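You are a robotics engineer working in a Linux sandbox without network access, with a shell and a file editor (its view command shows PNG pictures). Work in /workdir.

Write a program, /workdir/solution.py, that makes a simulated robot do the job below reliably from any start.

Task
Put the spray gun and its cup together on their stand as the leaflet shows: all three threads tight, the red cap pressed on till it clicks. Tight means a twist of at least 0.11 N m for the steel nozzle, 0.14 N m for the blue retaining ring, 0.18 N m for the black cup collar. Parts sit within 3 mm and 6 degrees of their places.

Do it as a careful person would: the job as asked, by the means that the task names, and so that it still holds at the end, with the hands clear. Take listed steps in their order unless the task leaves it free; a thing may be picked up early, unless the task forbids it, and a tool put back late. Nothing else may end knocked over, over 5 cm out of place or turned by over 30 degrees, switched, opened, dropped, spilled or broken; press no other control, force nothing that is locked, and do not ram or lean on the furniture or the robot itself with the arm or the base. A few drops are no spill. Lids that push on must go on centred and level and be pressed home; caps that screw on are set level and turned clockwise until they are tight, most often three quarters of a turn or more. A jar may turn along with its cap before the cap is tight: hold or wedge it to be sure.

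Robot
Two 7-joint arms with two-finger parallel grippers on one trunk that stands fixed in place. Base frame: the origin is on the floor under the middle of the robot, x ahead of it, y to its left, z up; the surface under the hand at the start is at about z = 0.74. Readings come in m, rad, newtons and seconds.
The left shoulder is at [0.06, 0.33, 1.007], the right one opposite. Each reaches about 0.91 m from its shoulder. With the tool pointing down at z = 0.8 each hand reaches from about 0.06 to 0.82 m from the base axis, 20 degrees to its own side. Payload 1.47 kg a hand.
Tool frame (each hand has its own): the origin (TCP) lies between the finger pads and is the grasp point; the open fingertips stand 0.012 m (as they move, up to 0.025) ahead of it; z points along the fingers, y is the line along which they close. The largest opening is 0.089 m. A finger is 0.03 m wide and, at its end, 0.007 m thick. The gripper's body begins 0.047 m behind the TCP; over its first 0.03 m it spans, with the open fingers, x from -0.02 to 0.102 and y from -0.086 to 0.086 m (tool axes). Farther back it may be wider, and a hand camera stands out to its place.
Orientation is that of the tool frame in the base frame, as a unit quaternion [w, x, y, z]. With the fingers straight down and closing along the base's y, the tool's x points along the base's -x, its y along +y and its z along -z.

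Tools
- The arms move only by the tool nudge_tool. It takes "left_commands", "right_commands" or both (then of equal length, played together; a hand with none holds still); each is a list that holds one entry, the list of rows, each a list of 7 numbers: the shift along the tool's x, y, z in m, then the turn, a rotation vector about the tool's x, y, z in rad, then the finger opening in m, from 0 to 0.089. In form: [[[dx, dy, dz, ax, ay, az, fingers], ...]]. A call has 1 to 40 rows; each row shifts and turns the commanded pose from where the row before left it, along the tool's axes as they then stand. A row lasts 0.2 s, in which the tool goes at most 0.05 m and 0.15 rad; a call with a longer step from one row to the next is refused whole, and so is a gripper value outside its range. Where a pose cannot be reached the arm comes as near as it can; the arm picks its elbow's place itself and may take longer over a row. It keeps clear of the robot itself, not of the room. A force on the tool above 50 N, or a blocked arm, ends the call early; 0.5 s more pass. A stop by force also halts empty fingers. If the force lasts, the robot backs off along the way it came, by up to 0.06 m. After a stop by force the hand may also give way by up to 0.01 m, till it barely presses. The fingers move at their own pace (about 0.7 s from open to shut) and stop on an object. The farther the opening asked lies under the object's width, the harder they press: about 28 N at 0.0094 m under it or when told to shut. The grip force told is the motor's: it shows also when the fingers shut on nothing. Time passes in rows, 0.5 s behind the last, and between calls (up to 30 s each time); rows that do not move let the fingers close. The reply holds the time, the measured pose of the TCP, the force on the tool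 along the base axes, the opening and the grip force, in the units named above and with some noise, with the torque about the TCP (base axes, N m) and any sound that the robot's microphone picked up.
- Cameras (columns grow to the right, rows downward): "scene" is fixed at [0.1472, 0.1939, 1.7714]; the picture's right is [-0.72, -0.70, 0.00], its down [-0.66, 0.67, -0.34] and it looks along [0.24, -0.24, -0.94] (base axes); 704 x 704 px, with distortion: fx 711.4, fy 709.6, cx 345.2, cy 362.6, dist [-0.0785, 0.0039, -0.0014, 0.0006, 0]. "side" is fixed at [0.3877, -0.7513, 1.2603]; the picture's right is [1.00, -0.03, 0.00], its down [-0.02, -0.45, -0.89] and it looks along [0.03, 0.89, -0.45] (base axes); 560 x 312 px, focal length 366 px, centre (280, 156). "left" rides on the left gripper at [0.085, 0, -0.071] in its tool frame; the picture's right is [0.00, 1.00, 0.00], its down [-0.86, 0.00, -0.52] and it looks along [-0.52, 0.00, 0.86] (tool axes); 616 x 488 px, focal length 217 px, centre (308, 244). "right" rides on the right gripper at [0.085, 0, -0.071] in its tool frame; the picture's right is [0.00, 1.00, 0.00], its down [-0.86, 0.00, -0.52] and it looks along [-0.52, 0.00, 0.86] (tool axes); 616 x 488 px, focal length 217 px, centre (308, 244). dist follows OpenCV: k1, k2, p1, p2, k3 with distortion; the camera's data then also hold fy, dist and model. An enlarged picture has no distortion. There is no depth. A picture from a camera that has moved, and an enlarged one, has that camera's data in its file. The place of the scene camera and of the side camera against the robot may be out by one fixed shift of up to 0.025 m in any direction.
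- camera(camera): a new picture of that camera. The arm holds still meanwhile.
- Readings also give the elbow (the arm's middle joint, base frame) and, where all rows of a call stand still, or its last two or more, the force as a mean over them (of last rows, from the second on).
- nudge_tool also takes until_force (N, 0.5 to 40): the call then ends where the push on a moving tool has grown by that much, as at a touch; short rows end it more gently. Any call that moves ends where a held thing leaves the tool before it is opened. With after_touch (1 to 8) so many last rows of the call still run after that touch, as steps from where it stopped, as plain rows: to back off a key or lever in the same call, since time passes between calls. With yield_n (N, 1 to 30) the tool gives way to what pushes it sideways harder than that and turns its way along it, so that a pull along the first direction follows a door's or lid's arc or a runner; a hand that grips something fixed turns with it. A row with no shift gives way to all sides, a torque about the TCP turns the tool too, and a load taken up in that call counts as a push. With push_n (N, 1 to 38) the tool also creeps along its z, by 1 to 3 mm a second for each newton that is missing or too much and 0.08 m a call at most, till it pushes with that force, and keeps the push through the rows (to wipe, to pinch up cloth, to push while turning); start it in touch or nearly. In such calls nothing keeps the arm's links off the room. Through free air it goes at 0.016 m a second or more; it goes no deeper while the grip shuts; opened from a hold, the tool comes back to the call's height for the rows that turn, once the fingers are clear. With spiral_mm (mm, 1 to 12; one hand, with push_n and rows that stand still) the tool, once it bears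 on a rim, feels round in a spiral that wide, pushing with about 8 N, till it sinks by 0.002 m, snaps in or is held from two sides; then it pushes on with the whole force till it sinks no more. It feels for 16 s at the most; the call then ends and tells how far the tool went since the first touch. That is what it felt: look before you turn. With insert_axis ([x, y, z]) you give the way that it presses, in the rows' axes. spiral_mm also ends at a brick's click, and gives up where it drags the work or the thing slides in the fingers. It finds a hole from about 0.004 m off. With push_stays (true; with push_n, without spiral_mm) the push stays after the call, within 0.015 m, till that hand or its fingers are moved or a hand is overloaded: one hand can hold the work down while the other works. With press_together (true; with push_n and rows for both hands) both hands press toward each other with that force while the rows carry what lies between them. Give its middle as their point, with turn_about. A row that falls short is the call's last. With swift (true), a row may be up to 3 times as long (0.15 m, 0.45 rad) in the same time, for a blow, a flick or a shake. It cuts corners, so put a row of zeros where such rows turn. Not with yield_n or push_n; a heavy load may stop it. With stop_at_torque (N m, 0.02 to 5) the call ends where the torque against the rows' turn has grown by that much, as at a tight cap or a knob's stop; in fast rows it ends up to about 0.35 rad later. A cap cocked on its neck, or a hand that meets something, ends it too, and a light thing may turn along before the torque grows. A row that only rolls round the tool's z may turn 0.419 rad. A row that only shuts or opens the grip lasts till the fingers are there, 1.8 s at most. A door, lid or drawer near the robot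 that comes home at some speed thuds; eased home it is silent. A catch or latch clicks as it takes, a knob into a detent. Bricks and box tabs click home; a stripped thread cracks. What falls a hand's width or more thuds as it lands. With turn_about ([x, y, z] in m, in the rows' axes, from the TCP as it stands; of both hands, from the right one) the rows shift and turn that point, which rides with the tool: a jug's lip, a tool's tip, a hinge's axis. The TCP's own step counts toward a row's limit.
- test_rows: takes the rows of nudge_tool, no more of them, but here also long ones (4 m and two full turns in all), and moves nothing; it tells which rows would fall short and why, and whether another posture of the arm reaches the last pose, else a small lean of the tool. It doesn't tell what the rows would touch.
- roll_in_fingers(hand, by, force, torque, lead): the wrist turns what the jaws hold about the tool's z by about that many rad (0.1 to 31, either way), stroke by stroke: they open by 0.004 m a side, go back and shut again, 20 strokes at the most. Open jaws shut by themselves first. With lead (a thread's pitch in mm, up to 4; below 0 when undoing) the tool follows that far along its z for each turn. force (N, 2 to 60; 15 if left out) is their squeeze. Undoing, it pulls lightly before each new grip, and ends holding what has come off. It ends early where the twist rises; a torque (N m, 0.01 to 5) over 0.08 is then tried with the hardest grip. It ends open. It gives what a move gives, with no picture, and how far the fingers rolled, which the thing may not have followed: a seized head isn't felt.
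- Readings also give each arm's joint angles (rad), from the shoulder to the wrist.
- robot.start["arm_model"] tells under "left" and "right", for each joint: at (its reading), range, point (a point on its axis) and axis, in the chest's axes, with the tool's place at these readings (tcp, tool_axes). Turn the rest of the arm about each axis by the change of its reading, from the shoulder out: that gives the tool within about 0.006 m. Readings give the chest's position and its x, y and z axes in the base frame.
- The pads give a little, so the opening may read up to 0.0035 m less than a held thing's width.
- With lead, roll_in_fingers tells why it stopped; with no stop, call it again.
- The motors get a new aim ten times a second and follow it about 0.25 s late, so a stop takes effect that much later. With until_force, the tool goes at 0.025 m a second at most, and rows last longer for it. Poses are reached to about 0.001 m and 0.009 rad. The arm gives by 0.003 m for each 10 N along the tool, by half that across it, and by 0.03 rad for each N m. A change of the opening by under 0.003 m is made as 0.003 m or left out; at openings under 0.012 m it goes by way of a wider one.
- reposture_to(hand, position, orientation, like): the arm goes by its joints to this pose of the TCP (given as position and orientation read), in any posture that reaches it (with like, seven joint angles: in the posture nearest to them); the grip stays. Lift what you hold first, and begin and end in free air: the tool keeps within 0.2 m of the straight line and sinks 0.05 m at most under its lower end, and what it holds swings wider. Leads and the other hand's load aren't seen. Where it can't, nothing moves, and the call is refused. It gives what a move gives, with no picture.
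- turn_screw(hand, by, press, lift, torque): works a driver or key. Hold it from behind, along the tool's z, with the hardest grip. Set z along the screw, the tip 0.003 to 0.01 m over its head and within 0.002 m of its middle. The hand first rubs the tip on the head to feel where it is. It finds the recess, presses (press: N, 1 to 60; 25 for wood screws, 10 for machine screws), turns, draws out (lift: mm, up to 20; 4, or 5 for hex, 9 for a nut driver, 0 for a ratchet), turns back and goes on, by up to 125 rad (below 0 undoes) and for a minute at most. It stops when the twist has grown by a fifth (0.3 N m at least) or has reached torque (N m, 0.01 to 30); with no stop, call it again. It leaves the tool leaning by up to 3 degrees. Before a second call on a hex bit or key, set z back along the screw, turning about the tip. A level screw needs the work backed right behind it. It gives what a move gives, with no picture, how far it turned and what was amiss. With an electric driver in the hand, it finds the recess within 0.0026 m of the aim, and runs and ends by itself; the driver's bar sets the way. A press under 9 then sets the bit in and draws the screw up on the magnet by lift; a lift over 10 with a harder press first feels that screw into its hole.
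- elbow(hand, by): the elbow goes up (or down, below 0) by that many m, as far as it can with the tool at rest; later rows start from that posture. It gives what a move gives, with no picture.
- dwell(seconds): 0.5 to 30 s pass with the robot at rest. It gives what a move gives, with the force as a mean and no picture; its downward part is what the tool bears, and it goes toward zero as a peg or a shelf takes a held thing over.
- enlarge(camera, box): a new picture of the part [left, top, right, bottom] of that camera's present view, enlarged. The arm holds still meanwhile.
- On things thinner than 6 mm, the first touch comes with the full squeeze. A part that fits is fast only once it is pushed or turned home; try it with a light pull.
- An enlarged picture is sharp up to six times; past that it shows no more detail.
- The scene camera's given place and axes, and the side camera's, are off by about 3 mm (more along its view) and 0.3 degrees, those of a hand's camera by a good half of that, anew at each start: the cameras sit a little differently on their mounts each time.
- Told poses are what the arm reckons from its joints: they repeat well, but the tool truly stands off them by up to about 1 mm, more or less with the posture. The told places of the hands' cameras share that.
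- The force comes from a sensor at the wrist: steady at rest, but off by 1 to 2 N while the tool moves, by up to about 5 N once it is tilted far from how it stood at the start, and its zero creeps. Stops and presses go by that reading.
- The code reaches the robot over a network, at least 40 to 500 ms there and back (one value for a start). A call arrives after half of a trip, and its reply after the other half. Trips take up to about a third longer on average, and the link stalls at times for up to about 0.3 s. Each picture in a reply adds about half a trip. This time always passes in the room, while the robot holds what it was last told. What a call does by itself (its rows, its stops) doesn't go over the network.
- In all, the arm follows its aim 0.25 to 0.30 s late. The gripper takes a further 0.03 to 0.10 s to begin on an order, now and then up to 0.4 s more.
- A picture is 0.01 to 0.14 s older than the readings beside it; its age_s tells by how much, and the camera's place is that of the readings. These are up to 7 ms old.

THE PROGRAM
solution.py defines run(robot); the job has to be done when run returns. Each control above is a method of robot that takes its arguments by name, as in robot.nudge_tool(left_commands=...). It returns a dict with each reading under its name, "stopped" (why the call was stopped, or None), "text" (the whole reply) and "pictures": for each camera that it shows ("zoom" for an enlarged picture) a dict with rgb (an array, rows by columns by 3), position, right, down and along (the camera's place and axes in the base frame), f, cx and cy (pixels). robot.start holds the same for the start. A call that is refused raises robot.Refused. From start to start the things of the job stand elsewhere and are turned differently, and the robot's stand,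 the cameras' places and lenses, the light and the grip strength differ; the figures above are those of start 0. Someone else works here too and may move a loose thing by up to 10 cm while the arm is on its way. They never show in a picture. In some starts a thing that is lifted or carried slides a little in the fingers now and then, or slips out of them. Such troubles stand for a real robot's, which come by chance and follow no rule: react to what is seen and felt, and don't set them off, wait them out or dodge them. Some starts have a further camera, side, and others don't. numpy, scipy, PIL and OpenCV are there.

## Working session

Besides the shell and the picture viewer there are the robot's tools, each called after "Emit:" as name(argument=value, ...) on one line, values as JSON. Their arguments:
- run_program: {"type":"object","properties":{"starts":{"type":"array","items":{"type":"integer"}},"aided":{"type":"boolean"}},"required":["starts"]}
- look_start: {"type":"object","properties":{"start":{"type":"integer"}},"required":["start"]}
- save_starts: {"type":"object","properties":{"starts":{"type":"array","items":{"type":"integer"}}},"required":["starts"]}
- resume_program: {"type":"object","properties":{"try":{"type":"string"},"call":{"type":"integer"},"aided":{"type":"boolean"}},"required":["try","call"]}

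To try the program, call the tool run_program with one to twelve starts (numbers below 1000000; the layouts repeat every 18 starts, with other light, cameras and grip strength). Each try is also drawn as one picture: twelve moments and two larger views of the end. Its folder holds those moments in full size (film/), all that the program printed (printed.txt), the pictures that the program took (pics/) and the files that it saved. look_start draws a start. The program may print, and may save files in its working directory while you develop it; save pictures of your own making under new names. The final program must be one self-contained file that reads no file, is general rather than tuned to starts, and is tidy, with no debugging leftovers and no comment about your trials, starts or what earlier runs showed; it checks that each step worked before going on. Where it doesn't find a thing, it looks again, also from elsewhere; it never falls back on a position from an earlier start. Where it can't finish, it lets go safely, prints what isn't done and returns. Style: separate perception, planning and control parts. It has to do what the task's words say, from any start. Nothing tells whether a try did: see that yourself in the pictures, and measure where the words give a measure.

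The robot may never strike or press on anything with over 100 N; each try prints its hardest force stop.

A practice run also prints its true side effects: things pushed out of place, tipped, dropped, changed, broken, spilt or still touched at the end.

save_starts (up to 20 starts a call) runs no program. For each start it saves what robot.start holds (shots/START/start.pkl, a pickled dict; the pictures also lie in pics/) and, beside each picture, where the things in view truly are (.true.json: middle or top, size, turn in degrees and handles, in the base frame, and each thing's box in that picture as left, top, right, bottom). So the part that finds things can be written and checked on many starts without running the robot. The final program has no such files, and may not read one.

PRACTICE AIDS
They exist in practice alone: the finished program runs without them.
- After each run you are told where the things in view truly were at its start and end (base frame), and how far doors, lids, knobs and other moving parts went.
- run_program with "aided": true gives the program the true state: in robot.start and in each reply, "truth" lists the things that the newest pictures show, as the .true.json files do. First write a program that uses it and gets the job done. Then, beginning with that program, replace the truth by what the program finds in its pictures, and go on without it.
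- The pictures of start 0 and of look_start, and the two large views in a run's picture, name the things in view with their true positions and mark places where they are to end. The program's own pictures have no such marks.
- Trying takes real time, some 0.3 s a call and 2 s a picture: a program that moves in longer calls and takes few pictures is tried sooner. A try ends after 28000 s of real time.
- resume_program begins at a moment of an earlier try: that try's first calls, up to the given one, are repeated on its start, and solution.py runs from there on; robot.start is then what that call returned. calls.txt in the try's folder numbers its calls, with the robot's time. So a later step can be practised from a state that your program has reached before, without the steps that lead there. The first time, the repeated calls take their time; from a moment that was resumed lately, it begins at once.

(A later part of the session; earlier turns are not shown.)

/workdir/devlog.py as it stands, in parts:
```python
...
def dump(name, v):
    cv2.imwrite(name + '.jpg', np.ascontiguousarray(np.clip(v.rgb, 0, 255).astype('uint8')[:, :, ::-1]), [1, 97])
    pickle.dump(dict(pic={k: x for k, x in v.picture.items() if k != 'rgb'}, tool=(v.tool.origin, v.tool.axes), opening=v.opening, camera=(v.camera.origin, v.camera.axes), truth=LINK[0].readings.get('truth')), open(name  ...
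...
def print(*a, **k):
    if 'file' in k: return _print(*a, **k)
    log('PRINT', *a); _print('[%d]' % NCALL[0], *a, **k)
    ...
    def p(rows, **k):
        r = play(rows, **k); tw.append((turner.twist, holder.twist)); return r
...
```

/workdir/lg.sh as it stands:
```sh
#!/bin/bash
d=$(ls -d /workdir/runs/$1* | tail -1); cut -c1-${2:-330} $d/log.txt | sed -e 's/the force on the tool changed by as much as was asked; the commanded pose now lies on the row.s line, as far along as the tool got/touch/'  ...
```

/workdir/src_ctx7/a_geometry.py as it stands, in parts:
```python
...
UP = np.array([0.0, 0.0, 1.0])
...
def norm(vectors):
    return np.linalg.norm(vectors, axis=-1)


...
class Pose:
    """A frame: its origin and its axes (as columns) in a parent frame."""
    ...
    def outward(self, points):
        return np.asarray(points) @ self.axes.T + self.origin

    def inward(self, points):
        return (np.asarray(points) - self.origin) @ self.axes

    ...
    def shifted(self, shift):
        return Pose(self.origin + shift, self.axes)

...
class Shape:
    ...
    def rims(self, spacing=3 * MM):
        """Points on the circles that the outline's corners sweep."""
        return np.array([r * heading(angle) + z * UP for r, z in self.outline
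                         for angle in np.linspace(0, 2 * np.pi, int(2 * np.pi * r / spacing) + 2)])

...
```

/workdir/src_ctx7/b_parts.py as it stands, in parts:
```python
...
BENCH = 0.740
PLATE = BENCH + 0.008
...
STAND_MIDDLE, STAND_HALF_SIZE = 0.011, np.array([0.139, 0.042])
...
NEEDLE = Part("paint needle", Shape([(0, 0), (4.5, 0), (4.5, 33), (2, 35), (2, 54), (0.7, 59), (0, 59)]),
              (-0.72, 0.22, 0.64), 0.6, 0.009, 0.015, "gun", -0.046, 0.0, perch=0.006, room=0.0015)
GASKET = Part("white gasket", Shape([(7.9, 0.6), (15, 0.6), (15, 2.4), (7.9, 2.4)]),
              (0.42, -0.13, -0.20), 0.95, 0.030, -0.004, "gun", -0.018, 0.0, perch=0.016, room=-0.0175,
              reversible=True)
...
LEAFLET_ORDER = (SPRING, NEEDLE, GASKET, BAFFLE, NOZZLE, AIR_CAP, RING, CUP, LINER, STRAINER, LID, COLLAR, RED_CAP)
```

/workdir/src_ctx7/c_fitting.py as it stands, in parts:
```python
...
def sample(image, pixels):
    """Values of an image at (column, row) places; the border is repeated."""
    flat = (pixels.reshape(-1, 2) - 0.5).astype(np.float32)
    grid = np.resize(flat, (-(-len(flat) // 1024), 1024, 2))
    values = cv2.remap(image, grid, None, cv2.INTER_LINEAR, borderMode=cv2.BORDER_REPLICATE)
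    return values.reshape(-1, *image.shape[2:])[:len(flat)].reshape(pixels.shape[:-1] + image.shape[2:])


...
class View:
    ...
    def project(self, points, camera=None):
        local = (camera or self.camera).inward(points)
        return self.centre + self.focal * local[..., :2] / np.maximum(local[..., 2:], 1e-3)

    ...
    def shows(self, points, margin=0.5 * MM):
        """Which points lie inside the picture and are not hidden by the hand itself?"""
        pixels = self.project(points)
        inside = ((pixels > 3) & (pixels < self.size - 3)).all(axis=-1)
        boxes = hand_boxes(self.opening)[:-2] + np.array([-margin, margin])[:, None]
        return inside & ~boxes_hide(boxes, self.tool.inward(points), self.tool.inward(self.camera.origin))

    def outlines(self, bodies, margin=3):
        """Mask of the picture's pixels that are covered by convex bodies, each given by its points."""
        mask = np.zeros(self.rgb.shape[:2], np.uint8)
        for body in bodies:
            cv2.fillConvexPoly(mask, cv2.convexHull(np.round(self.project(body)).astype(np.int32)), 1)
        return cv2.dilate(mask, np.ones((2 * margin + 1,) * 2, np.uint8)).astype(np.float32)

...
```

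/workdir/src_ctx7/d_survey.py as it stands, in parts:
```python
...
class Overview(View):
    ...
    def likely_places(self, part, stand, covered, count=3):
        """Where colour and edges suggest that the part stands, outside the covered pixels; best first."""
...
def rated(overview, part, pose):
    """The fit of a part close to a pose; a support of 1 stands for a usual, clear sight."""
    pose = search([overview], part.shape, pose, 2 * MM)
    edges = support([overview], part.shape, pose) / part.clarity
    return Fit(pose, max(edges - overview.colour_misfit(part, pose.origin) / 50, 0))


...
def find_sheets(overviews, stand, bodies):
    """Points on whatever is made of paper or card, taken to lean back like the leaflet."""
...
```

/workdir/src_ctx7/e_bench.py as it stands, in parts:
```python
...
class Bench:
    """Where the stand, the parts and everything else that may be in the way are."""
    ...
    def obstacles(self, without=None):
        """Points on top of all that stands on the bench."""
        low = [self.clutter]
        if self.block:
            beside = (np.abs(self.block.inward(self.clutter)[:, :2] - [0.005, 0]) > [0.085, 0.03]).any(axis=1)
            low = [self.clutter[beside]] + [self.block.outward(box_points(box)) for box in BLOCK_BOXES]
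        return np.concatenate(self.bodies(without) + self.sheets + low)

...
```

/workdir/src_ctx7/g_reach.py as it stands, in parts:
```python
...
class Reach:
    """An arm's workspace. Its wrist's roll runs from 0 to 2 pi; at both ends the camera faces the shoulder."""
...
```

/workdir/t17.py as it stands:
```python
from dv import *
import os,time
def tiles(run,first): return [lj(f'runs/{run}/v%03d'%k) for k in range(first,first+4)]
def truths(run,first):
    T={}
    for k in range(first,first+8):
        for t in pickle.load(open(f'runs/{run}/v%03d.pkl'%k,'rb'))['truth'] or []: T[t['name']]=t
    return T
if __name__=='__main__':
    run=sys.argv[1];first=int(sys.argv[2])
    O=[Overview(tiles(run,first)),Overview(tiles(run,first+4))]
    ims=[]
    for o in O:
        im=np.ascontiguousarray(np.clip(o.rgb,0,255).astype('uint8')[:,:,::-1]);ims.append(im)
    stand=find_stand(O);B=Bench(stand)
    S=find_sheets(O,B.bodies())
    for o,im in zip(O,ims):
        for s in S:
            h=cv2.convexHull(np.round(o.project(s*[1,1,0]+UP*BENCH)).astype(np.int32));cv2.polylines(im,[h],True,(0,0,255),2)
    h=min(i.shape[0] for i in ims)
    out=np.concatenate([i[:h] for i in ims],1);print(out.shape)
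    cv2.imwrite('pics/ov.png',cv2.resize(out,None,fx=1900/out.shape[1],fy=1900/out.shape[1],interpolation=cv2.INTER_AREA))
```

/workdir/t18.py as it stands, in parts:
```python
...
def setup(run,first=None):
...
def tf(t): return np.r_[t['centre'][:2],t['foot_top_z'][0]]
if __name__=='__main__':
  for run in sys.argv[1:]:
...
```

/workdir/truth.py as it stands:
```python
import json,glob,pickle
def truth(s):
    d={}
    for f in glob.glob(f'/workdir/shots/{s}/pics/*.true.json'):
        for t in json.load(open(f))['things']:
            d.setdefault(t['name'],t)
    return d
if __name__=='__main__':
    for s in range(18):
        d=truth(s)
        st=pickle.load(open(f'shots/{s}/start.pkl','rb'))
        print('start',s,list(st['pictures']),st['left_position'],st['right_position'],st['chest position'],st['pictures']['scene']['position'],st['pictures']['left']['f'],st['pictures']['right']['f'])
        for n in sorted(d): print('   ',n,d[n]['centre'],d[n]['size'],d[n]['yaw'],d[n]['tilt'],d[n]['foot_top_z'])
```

View /workdir/pics/g.png

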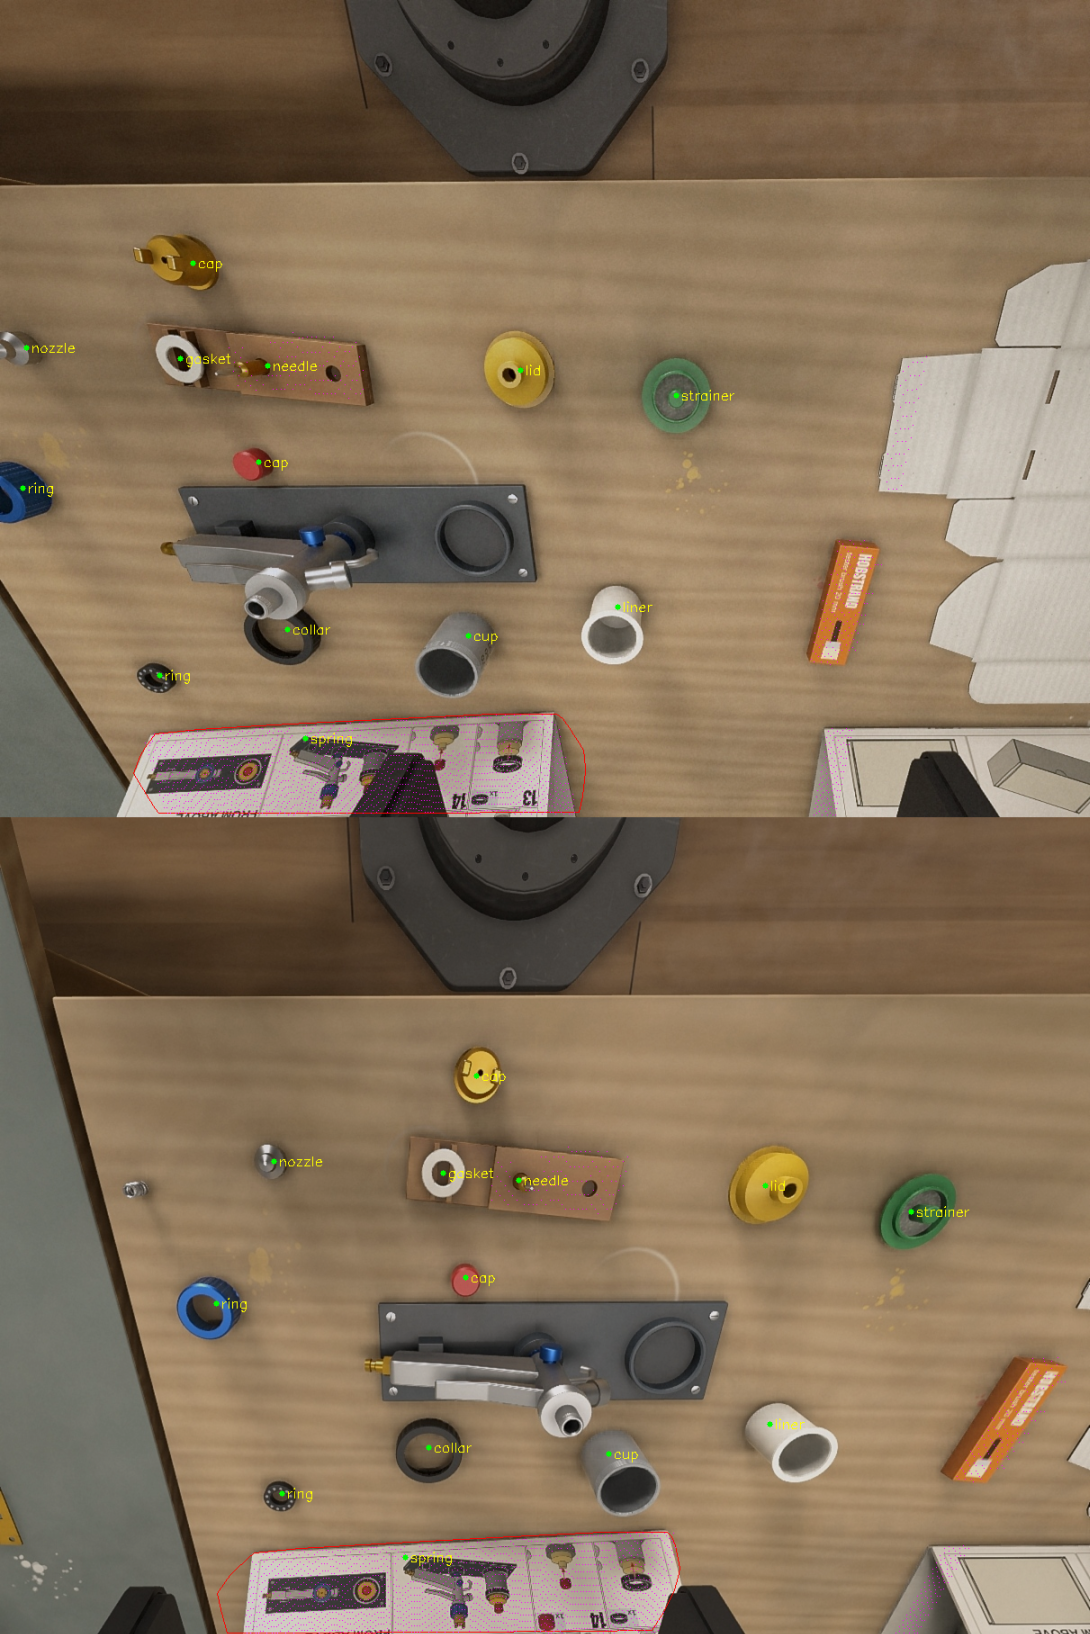

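```bash
cd /workdir && cat > t28.py <<'E'
# candidate statistics of the survey: t28.py RUN...
from t18 import *
for run in sys.argv[1:]:
    try: O,B,T,firsts=setup(run)
    except Exception as e: print(run,'skip',e);continue
    s=int(run.split('start')[1])%18;T={**truth(s),**T}
    printed=[sheet*[1,1,0]+UP*BENCH for sheet in find_sheets(O,B.stand,B.bodies())]
    P={v:v.outlines(printed,0) for v in O}
    bodies=B.bodies()[1:];out=[]
    for part in sorted(LEAFLET_ORDER,key=lambda part: -np.hypot(*part.colour[1:]) * part.shape.radius):
        true=tf(T[part.name]);C=[]
        for ign in (printed,[]):
          cov={v:v.outlines(bodies+ign,0) for v in O}
          for f in O:
            for place in f.likely_places(part,B.stand,cov[f]):
                a=rated(f,part,Pose(place))
                if a.support<0.4: continue
                ray=a.pose.origin+part.middle-f.camera.origin;opts=[]
                on_plate=(np.abs(B.stand.inward(place)[:2]-[STAND_MIDDLE,0])<STAND_HALF_SIZE+0.01).all()
                for rise in {0.0,-part.perch,(PLATE-BENCH)*on_plate-part.perch}:
                    pose=a.pose.shifted(ray*rise/ray[2]);o=[v for v in O if v is not f][0]
                    opts.append((rated(o,part,pose).support-.13*(rise!=0),pose.origin,bool(o.shows(pose.outward(part.middle)[None])[0])))
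                b=max(opts,key=lambda x:x[0])
                inp=sample(P[f],f.project(a.pose.outward(part.middle)[None]))[0]>0.5
                C.append((norm((b[1]-true)[:2])<0.008,round(a.support,2),round(b[0],2),b[2],inp,np.round(b[1]*1000)))
        out.append((part.name,C));bodies.append(Pose(true).outward(part.shape.rims()))
    pickle.dump(out,open(f'/tmp/cand_{run}.pkl','wb'));print(run,flush=True)
E
R=$(cd runs; ls -d 027* 029* 032* 033* | tr '\n' ' '); set -- $R; n=$#; (python3 t28.py ${@:1:$((n/2))} > /tmp/a.log 2>&1 &) ; timeout 560 python3 t28.py ${@:$((n/2+1))} | tail -3; tail -3 /tmp/a.log
```

```text
033_start153
033_start154
033_start155
029_start131
029_start132
029_start133
```

```bash
cd /workdir && ./lg.sh 033_start150 300 | sed -n '/state tighten/,/state spout/p' | cut -c1-330 | head -30;  ./lg.sh 033_start152 260 | sed -n '8,24p'; ./lg.sh 033_start147 260 | sed -n '/left the tool/,$p' | head -12
```

```text
[505] state tighten
[528]   stroke [(0.03, 0.01), (0.04, 0.0), (0.01, -0.01), (0.04, -0.04), (0.05, -0.02), (0.04, -0.03), (0.07, -0.04), (0.06, -0.08), (0.06, -0.05), (0.08, -0.07), (0.07, -0.08), (0.07, -0.1), (0.05, -0.07)] F [-1.6  4.1  0.8] [ 0.3 -2.8  0.2] [ 1.67  1.34 -1.16  1.69 -1.04  0.1   2.44]
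[541]   stroke [(0.04, 0.0), (0.03, 0.0), (0.03, 0.01), (0.06, -0.06), (0.05, -0.01), (0.05, -0.05), (0.05, -0.05), (0.06, -0.05), (0.05, -0.07), (0.06, -0.08), (0.07, -0.07), (0.06, -0.04), (0.06, -0.09)] F [ 0.5  4.  -0.1] [ 0.1 -2.8  0.2] [ 1.67  1.34 -1.16  1.69 -1.04  0.1   2.44]
[554]   stroke [(-0.02, -0.02), (0.03, 0.02), (0.03, 0.01), (0.06, -0.03), (0.05, -0.02), (0.06, -0.04), (0.06, -0.03), (0.05, -0.01), (0.06, -0.08), (0.05, -0.07), (0.06, -0.04), (0.06, -0.06), (0.07, -0.05)] F [-1.2  4.1  0.4] [ 0.2 -2.7  0.4] [ 1.67  1.34 -1.16  1.69 -1.04  0.1   2.44]
[567]   stroke [(0.0, 0.0), (0.02, 0.05), (0.01, 0.06), (0.06, -0.05), (0.04, -0.01), (0.05, -0.04), (0.01, 0.04), (0.06, -0.06), (0.07, 0.0), (0.07, -0.04), (0.04, -0.06), (0.07, -0.08), (0.06, -0.06)] F [-1.   4.3  0.1] [ 0.9 -2.6  0.1] [ 1.67  1.34 -1.16  1.69 -1.04  0.1   2.44]
[580]   stroke [(0.0, -0.02), (0.03, 0.01), (0.01, 0.02), (0.01, 0.07), (0.02, 0.02), (0.08, -0.05), (0.04, 0.03), (0.07, -0.05), (0.06, -0.05), (0.07, -0.03), (0.07, -0.03), (0.04, -0.03), (0.08, -0.06)] F [ 0.1  4.  -0.2] [ 0.2 -2.2  0.2] [ 1.67  1.34 -1.16  1.69 -1.04  0.1   2.44]
[593]   stroke [(0.0, 0.01), (0.04, 0.0), (0.02, 0.0), (0.04, -0.04), (0.04, -0.07), (0.06, -0.02), (0.02, 0.0), (0.03, -0.02), (0.08, -0.05), (0.06, -0.05), (0.07, -0.03), (0.08, -0.08), (0.05, -0.04)] F [ 0.5  4.6 -0.4] [-0.1 -3.2  0. ] [ 1.67  1.34 -1.16  1.69 -1.04  0.1   2.44]
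[606]   stroke [(-0.06, 0.03), (0.01, 0.03), (0.07, -0.11), (0.04, 0.03), (0.06, 0.01), (0.04, 0.01), (0.01, 0.02), (0.01, -0.04), (0.06, -0.05), (0.08, -0.06), (0.05, -0.03), (0.07, -0.11), (0.08, -0.07)] F [ 1.7  4.4 -0.1] [-1.2 -2.9  0. ] [ 1.67  1.34 -1.16  1.69 -1.04  0.1   2.44]
[619]   stroke [(-0.04, 0.0), (0.02, 0.03), (0.0, -0.02), (0.05, -0.01), (0.03, 0.0), (0.05, 0.0), (0.05, -0.03), (0.06, -0.02), (0.06, -0.07), (0.06, -0.06), (0.08, -0.05), (0.07, -0.04), (0.08, -0.06)] F [ 0.7  4.4 -0.4] [ 0.2 -3.3  0.2] [ 1.67  1.34 -1.16  1.69 -1.04  0.1   2.44]
[632]   stroke [(0.02, -0.01), (0.04, 0.0), (0.06, 0.02), (0.0, 0.05), (0.03, 0.0), (0.05, -0.02), (0.06, -0.07), (0.05, -0.04), (0.08, -0.01), (0.08, -0.08), (0.07, -0.04), (0.08, -0.03), (0.08, -0.06)] F [-1.7  5.7  0.4] [ 0.8 -3.2  0.3] [ 1.67  1.34 -1.16  1.69 -1.04  0.1   2.44]
[645]   stroke [(0.06, 0.01), (0.02, 0.02), (0.01, -0.02), (0.04, -0.01), (0.03, -0.06), (0.04, -0.04), (0.04, -0.04), (0.06, -0.04), (0.05, -0.08), (0.05, -0.06), (0.06, -0.08), (0.04, -0.1), (0.06, -0.1)] F [-1.5  6.1  0.3] [ 0.5 -3.3  0. ] [ 1.67  1.34 -1.16  1.69 -1.04  0.1   2.44]
[658]   stroke [(0.01, -0.01), (0.03, 0.0), (0.01, 0.0), (0.04, -0.05), (0.01, -0.02), (0.03, -0.07), (0.07, -0.09), (0.06, -0.07), (0.06, -0.07), (0.07, -0.05), (0.06, -0.09), (0.07, -0.07), (0.07, -0.08)] F [-2.1  5.6  0.4] [ 0.8 -3.1  0. ] [ 1.67  1.34 -1.16  1.69 -1.04  0.1   2.44]
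[671]   stroke [(0.03, 0.02), (0.04, 0.02), (-0.02, -0.03), (0.03, -0.05), (0.03, -0.06), (0.05, -0.07), (0.03, -0.03), (0.04, -0.06), (0.06, -0.07), (0.06, -0.06), (0.06, -0.08), (0.06, -0.08), (0.08, -0.1)] F [-1.8  4.8  1.3] [ 1.2 -2.4  0.2] [ 1.67  1.34 -1.16  1.69 -1.04  0.1   2.44]
[681] PRINT Trying again: the collar did not get tight.
[681] state tighten
[701]   stroke [(0.04, 0.03), (0.02, -0.01), (0.03, 0.01), (0.05, 0.03), (0.08, -0.03), (0.07, 0.0), (0.07, -0.03), (0.08, 0.0), (0.1, -0.05), (0.08, -0.02), (0.08, -0.01), (0.07, -0.02), (0.09, -0.02)] F [-0.5  3.7  0.3] [ 0.4 -1.1  0.4] [ 1.67  1.35 -1.17  1.7  -1.02  0.09  2.42]
[714]   stroke [(0.06, -0.01), (0.04, 0.02), (0.06, 0.06), (0.08, 0.04), (0.03, 0.04), (0.07, -0.01), (0.09, -0.03), (0.04, 0.04), (0.08, -0.01), (0.04, 0.03), (0.07, 0.01), (0.09, 0.01), (0.07, 0.0)] F [ 0.4  1.7 -0.6] [-0.1 -0.5  0.3] [ 1.67  1.35 -1.17  1.7  -1.02  0.09  2.42]
[727]   stroke [(0.02, 0.01), (0.04, 0.03), (0.06, 0.02), (0.05, -0.01), (0.06, -0.02), (0.05, -0.03), (0.02, 0.02), (0.08, -0.02), (0.08, -0.03), (0.06, -0.05), (0.08, -0.03), (0.08, -0.01), (0.09, -0.05)] F [-0.9  4.1 -0.1] [ 0.4 -0.9  0.3] [ 1.67  1.35 -1.17  1.7  -1.02  0.09  2.42]
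[740]   stroke [(0.03, 0.03), (0.03, 0.02), (0.04, -0.02), (0.05, 0.0), (0.04, -0.03), (0.05, -0.04), (0.03, 0.02), (0.05, -0.04), (0.07, -0.04), (0.04, -0.06), (0.07, -0.03), (0.0, 0.02), (0.06, -0.07)] F [-0.7  5.   1.7] [ 0.6 -1.9  0.8] [ 1.67  1.35 -1.17  1.7  -1.02  0.09  2.43]
[753]   stroke [(-0.01, 0.03), (0.03, 0.05), (0.0, 0.05), (0.05, -0.01), (0.03, -0.01), (0.04, 0.01), (0.04, 0.01), (0.05, 0.0), (0.06, -0.02), (0.06, -0.02), (0.08, -0.06), (0.09, -0.04), (0.07, -0.05)] F [-2.5  5.2  2.7] [ 1.  -1.9  0.6] [ 1.67  1.35 -1.17  1.7  -1.02  0.09  2.43]
[763]   stroke [(0.07, 0.05), (0.03, 0.04), (0.0, 0.04), (0.01, 0.04), (0.09, -0.08), (0.14, -0.1), (0.19, -0.19), (0.28, -0.21), (0.35, -0.27), (0.44, -0.35)] F [-0.4  3.7 -0.5] [0.4 0.4 0.2] [ 1.67  1.34 -1.16  1.69 -1.01  0.11  2.41]
[773] state spout_cap
[57]   in hand needle spring v057 w 0.0092 slide 0.0 match 0.84 true ([-1.0, 0.3, -0.2], 0)
[63]   in hand needle spring v063 w 0.0092 slide 0.2 match 0.96 true ([-0.6, 0.6, -0.5], 0)
[64]     left | the left tool went since the first touch: [-0.0006, -0.0001, -0.0085] stopped in row 3 (left hand): it sank and bears again, or is held from two sides; the commanded pose is now the measured one | F [0.1, 0.1, 1.0]
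[65]   lowered [0.2, -0.0, -8.9] F [0.2 0.1 0.1]
[67] state paint_needle
[67] plan paint needle [406.2, 56.7, 746.0] left roll 0.9 lean 0 aside 0 room 4 t 114.7
[71]   measure paint needle v071 ([405.8, 56.3, 746.0], 'shift', [-0.4, -0.4, 0.0], 0.76) true ([1.2, -0.3, 0.0], 0)
[73]   measure paint needle v073 ([406.5, 56.0, 746.0], 'shift', [0.8, -0.2, 0.0], 0.82) true ([0.5, -0.0, 0.0], 0)
[80]     left | heard: thud stopped in row 5 (left hand): the held thing left the tool; the commanded pose is now the measured one | F [0.2, 0.0, -0.2]
[80] PRINT Trying again: the left arm was stopped: stopped in row 5 (left hand): the held thing left the tool; the commanded pose is now the measured one.
[93] survey: missing [] sheets 2 clutter 9938 block True
[98]   fitted paint needle v098 rise 44.5 support 0.28 true ([-47.5, 52.6, -100.0], 90, -180.0)
[100]   fitted paint needle v100 rise 45.0 support 0.34 true ([-47.5, 52.6, -100.0], 90, -180.0)
[102]   fitted paint needle v102 rise 18.0 support 0.24 true ([-47.5, 52.6, -100.0], 90, -180.0)
[104]   fitted paint needle v104 rise 44.5 support 0.20 true ([-47.5, 52.6, -100.0], 90, -180.0)
[112]   anyhow paint needle v108 v110 v112 at [471.4, 95.3, 748.0] score 0.00 sup 0.50 tilt 87 mid [471.4, 108.6, 745.9] true ([0.6, -0.6, -0.9], 90)
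[112]   pinch None None cpu 8
[227]     right | heard: thud stopped in row 5 (right hand): the held thing left the tool; the commanded pose is now the measured one | F [-0.4, -0.1, 0.1]
[227] PRINT Trying again: the right arm was stopped: stopped in row 5 (right hand): the held thing left the tool; the commanded pose is now the measured one.
[240] survey: missing [] sheets 1 clutter 4727 block True
[249]   anyhow none blue retaining ring v245 v247 v249 at [514.0, -78.6, 748.0] true ([844.0, -673.0, 761.0], 90)
[257]   anyhow none blue retaining ring v253 v255 v257 at [872.0, -88.2, 748.0] true ([844.0, -673.0, 761.0], 90)
[265]   anyhow none blue retaining ring v261 v263 v265 at [522.0, -24.6, 748.0] true ([844.0, -673.0, 761.0], 90)
[265] PRINT Trying again: the blue retaining ring was not found.
[278] survey: missing ['blue retaining ring'] sheets 1 clutter 6484 block True
[287]   anyhow none blue retaining ring v283 v285 v287 at [912.1, -130.2, 748.0] true ([844.0, -673.0, 761.0], 90)
[295]   anyhow none blue retaining ring v291 v293 v295 at [908.3, -326.2, 748.0] true ([844.0, -673.0, 761.0], 90)
[303]   anyhow none blue retaining ring v299 v301 v303 at [914.0, -72.2, 748.0] true ([844.0, -673.0, 761.0], 90)
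[303] PRINT Trying again: the blue retaining ring was not found.
```

```bash
cd /workdir && cat > t29.py <<'E'
import pickle,glob,numpy as np,collections
rows=collections.defaultdict(list)
for f in sorted(glob.glob('/tmp/cand_*.pkl')):
    run=f[10:-4]
    for name,C in pickle.load(open(f,'rb')):
        sc=lambda c:0.7*c[1]+0.3*max(c[2],0.4)
        t=[c for c in C if c[0]];fo=[c for c in C if not c[0] and not c[4]];fp=[c for c in C if not c[0] and c[4]]
        bt,bo,bp=[max(x,key=sc,default=None) for x in (t,fo,fp)]
        if bt is None or sc(bt)<0.68 or bt[4] or (bo and sc(bo)>sc(bt)-0.1):
            print(run,name,'TRUE',bt and (round(sc(bt),2),bt[1:5]),'| other',bo and (round(sc(bo),2),bo[1:4],bo[5].tolist()),'| printed',bp and (round(sc(bp),2),bp[1:4]))
        rows[name].append((bt and sc(bt) or 0,bo and sc(bo) or 0,bp and sc(bp) or 0,bp and min(bp[1],bp[2]) or 0))
for k,v in rows.items():
    v=np.array(v);print(k,len(v),'true min/med %.2f %.2f'%(v[:,0].min(),np.median(v[:,0])),'other max/med %.2f %.2f'%(v[:,1].max(),np.median(v[:,1])),'printed max %.2f both %.2f'%(v[:,2].max(),v[:,3].max()))
E
python3 t29.py | sed 's/np.float64//g; s/np.float32//g; s/np.True_/T/g; s/np.False_/F/g'; cat t24.py
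```

```text
029_start131 needle spring TRUE ((0.76), ((0.81), (0.64), True, F)) | other ((0.69), ((0.81), (0.26), True), [553.0, -122.0, 740.0]) | printed ((0.64), ((0.75), 0.0, True))
029_start133 steel nozzle TRUE ((0.59), ((0.57), (0.63), True, F)) | other None | printed ((0.5), ((0.54), 0.0, True))
032_start141 paint needle TRUE ((0.64), ((0.74), (0.22), True, F)) | other None | printed None
033_start145 needle spring TRUE ((0.62), ((0.6), (0.67), True, F)) | other ((0.6), ((0.68), (0.17), True), [486.0, 196.0, 740.0]) | printed ((0.59), ((0.67), 0.0, True))
033_start148 needle spring TRUE ((0.61), ((0.53), (0.8), True, F)) | other ((0.55), ((0.62), (0.12), True), [485.0, 196.0, 740.0]) | printed ((0.76), ((0.9), (0.44), True))
033_start152 paint needle TRUE ((0.82), ((0.82), (0.82), True, F)) | other ((0.73), ((0.64), (0.93), True), [387.0, -194.0, 746.0]) | printed None
033_start153 needle spring TRUE ((0.61), ((0.7), 0.0, False, F)) | other ((0.48), ((0.52), (0.33), True), [534.0, -164.0, 740.0]) | printed ((0.78), ((0.94), (0.18), True))
blue retaining ring 32 true min/med 0.80 1.01 other max/med 0.00 0.00 printed max 0.00 both 0.00
yellow cup lid 32 true min/med 0.78 1.01 other max/med 0.00 0.00 printed max 0.00 both 0.00
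brass air cap 32 true min/med 0.78 0.97 other max/med 0.44 0.00 printed max 0.00 both 0.00
green strainer 32 true min/med 0.81 0.98 other max/med 0.00 0.00 printed max 0.00 both 0.00
red spout cap 32 true min/med 0.81 1.00 other max/med 0.00 0.00 printed max 0.00 both 0.00
grey outer cup 32 true min/med 0.94 1.03 other max/med 0.58 0.00 printed max 0.59 both 0.00
black cup collar 32 true min/med 0.81 0.92 other max/med 0.00 0.00 printed max 0.00 both 0.00
white cup liner 32 true min/med 0.90 1.07 other max/med 0.55 0.00 printed max 0.47 both 0.43
white gasket 32 true min/med 0.99 1.02 other max/med 0.50 0.00 printed max 0.53 both 0.33
paint needle 32 true min/med 0.64 0.86 other max/med 0.73 0.00 printed max 0.57 both 0.00
black baffle ring 32 true min/med 0.75 0.97 other max/med 0.00 0.00 printed max 0.60 both 0.25
steel nozzle 32 true min/med 0.59 0.92 other max/med 0.50 0.00 printed max 0.63 both 0.44
needle spring 32 true min/med 0.61 0.93 other max/med 0.69 0.53 printed max 0.92 both 0.53
# pinch plans on an empty bench
from dv import *
import time
st=pickle.load(open('shots/0/start.pkl','rb'));R=[Reach(h,st['arm_model'][h],st['chest position']) for h in('left','right')]
cases=[(SPRING,90),(NEEDLE,90),(GASKET,24),(GASKET,44),(BAFFLE,90),(NOZZLE,90),(NOZZLE,118),(AIR_CAP,95),(AIR_CAP,180),(RING,20),(RING,90),(RING,180),(CUP,90),(CUP,180),(LINER,87),(LINER,180),(STRAINER,144),(LID,126),(LID,102),(COLLAR,90),(COLLAR,180),(RED_CAP,90),(RED_CAP,180)]
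for p,t in cases[int(sys.argv[1])::2]:
    t0=time.time();n=len(pinches(p));t1=time.time()
    ax=leaning(0.5,np.radians(t));pose=Pose([.5,-.2,BENCH+p.shape.hang(ax)],ax)
    r=plan_pinch(p,pose,np.zeros((0,3)),R)
    if r is None: print(p.name,t,'NONE');continue
    reach,tool,pn=r;rel=plan_release(p,pn.held,pn.width);up=np.array([np.sin(rel.lean),0,-np.cos(rel.lean)])
    A=Pose([0,0,0],np.array([np.cross([0,1,0],up),[0,1,0],up]))
    low=(A*pn.held);drop=rel.height+low.origin[2]-p.shape.hang(low.axes)
    print('%-20s %3d tip %2d n %5d | lean %2d w %.1f bite %.1f cost %.2f | release %3d tilt %3d drop %.1f %s | %.0f+%.0fs'%(p.name,t,np.degrees(p.tipping_angle),n,np.degrees(tool.tilt),1000*pn.width,6/(pn.cost-rel.cost),pn.cost,np.degrees(rel.lean),np.degrees(np.arccos(up@pn.held.axes[:,2])),1000*drop,rel.stands,t1-t0,time.time()-t1),flush=True)
```

```bash
cd /workdir && cat > t30.py <<'E'
from t18 import *
def state(run,name):
    s=pickle.load(open(f'runs/{run}/state_{name}.pkl','rb'));N={p.name:p for p in LEAFLET_ORDER}
    b=Bench(Pose(*s['stand']));b.loose={N[k]:Pose(*v) for k,v in s['loose'].items()};b.fitted=[N[k] for k in s['fitted']]
    b.block=s['block'] and Pose(*s['block']);b.sheets,b.clutter=s['sheets'],s['clutter']
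    R=[Reach(h,s['start']['arm_model'][h],s['start']['chest position']) for h in('left','right')]
    return b,R
if __name__=='__main__':
    b,R=state('033_start148','white_gasket');f=b.loose[GASKET].origin
    print(f,b.block.origin,np.degrees(np.arctan2(*b.block.axes[1::-1,0])),b.block.inward(f))
    ob=b.obstacles(GASKET);near=ob[(norm((ob-f)[:,:2])<0.05)&(ob[:,2]>0.750)]
    import matplotlib;matplotlib.use('Agg');import matplotlib.pyplot as plt
    fig,ax=plt.subplots(1,2,figsize=(14,7))
    ax[0].scatter(*(near[:,:2]-f[:2]).T*1000,c=near[:,2]);ax[0].axis('equal')
    name,o,a,ob=pickle.load(open('runs/033_start152/pinch_112.pkl','rb'));pose=Pose(o,a);m=pose.outward(NEEDLE.middle)
    near=ob[(norm((ob-m)[:,:2])<0.09)];sc=ax[1].scatter(*(near[:,:2]-m[:2]).T*1000,c=near[:,2],s=8);ax[1].axis('equal');plt.colorbar(sc)
    q=pose.outward(NEEDLE.shape.rims());ax[1].plot(*(q-m)[:,:2].T*1000,'r.')
    plt.savefig('pics/g.png')
E
python3 t30.py
```

```text
[0.41 0.08 0.76] [0.41 0.14 0.  ] -88.82276392872345 [ 0.06 -0.    0.76]Traceback (most recent call last):
  File "/workdir/t30.py", line 12, in <module>
    import matplotlib;matplotlib.use('Agg');import matplotlib.pyplot as plt
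    ^^^^^^^^^^^^^^^^^
ModuleNotFoundError: No module named 'matplotlib'
```

```bash
cd /workdir && python3 - <<'E'
s=open('t30.py').read()
s=s[:s.index("if __name__")]+'''
def plot(points,centre,extra=None,k=4000,size=700):
    im=np.full((size,size,3),255,'uint8')
    for p in points[np.argsort(points[:,2])]:
        c=cv2.applyColorMap(np.uint8([[np.clip((p[2]-BENCH)/0.05,0,1)*255]]),cv2.COLORMAP_JET)[0,0].tolist()
        cv2.circle(im,(int(size/2+(p[0]-centre[0])*k),int(size/2-(p[1]-centre[1])*k)),3,c,-1)
    for p in [] if extra is None else extra: cv2.circle(im,(int(size/2+(p[0]-centre[0])*k),int(size/2-(p[1]-centre[1])*k)),1,(0,0,0),-1)
    return im
if __name__=='__main__':
    b,R=state('033_start148','white_gasket');f=b.loose[GASKET].origin
    a=plot(b.obstacles(GASKET),f,Pose(f).outward(GASKET.shape.rims()))
    name,o,ax,ob=pickle.load(open('runs/033_start152/pinch_112.pkl','rb'));pose=Pose(o,ax);m=pose.outward(NEEDLE.middle)
    cv2.imwrite('pics/g.png',np.hstack([a,plot(ob,m,pose.outward(NEEDLE.shape.rims()))]))
'''
open('t30.py','w').write(s)
E
python3 t30.py
```

```text
(no output)
```

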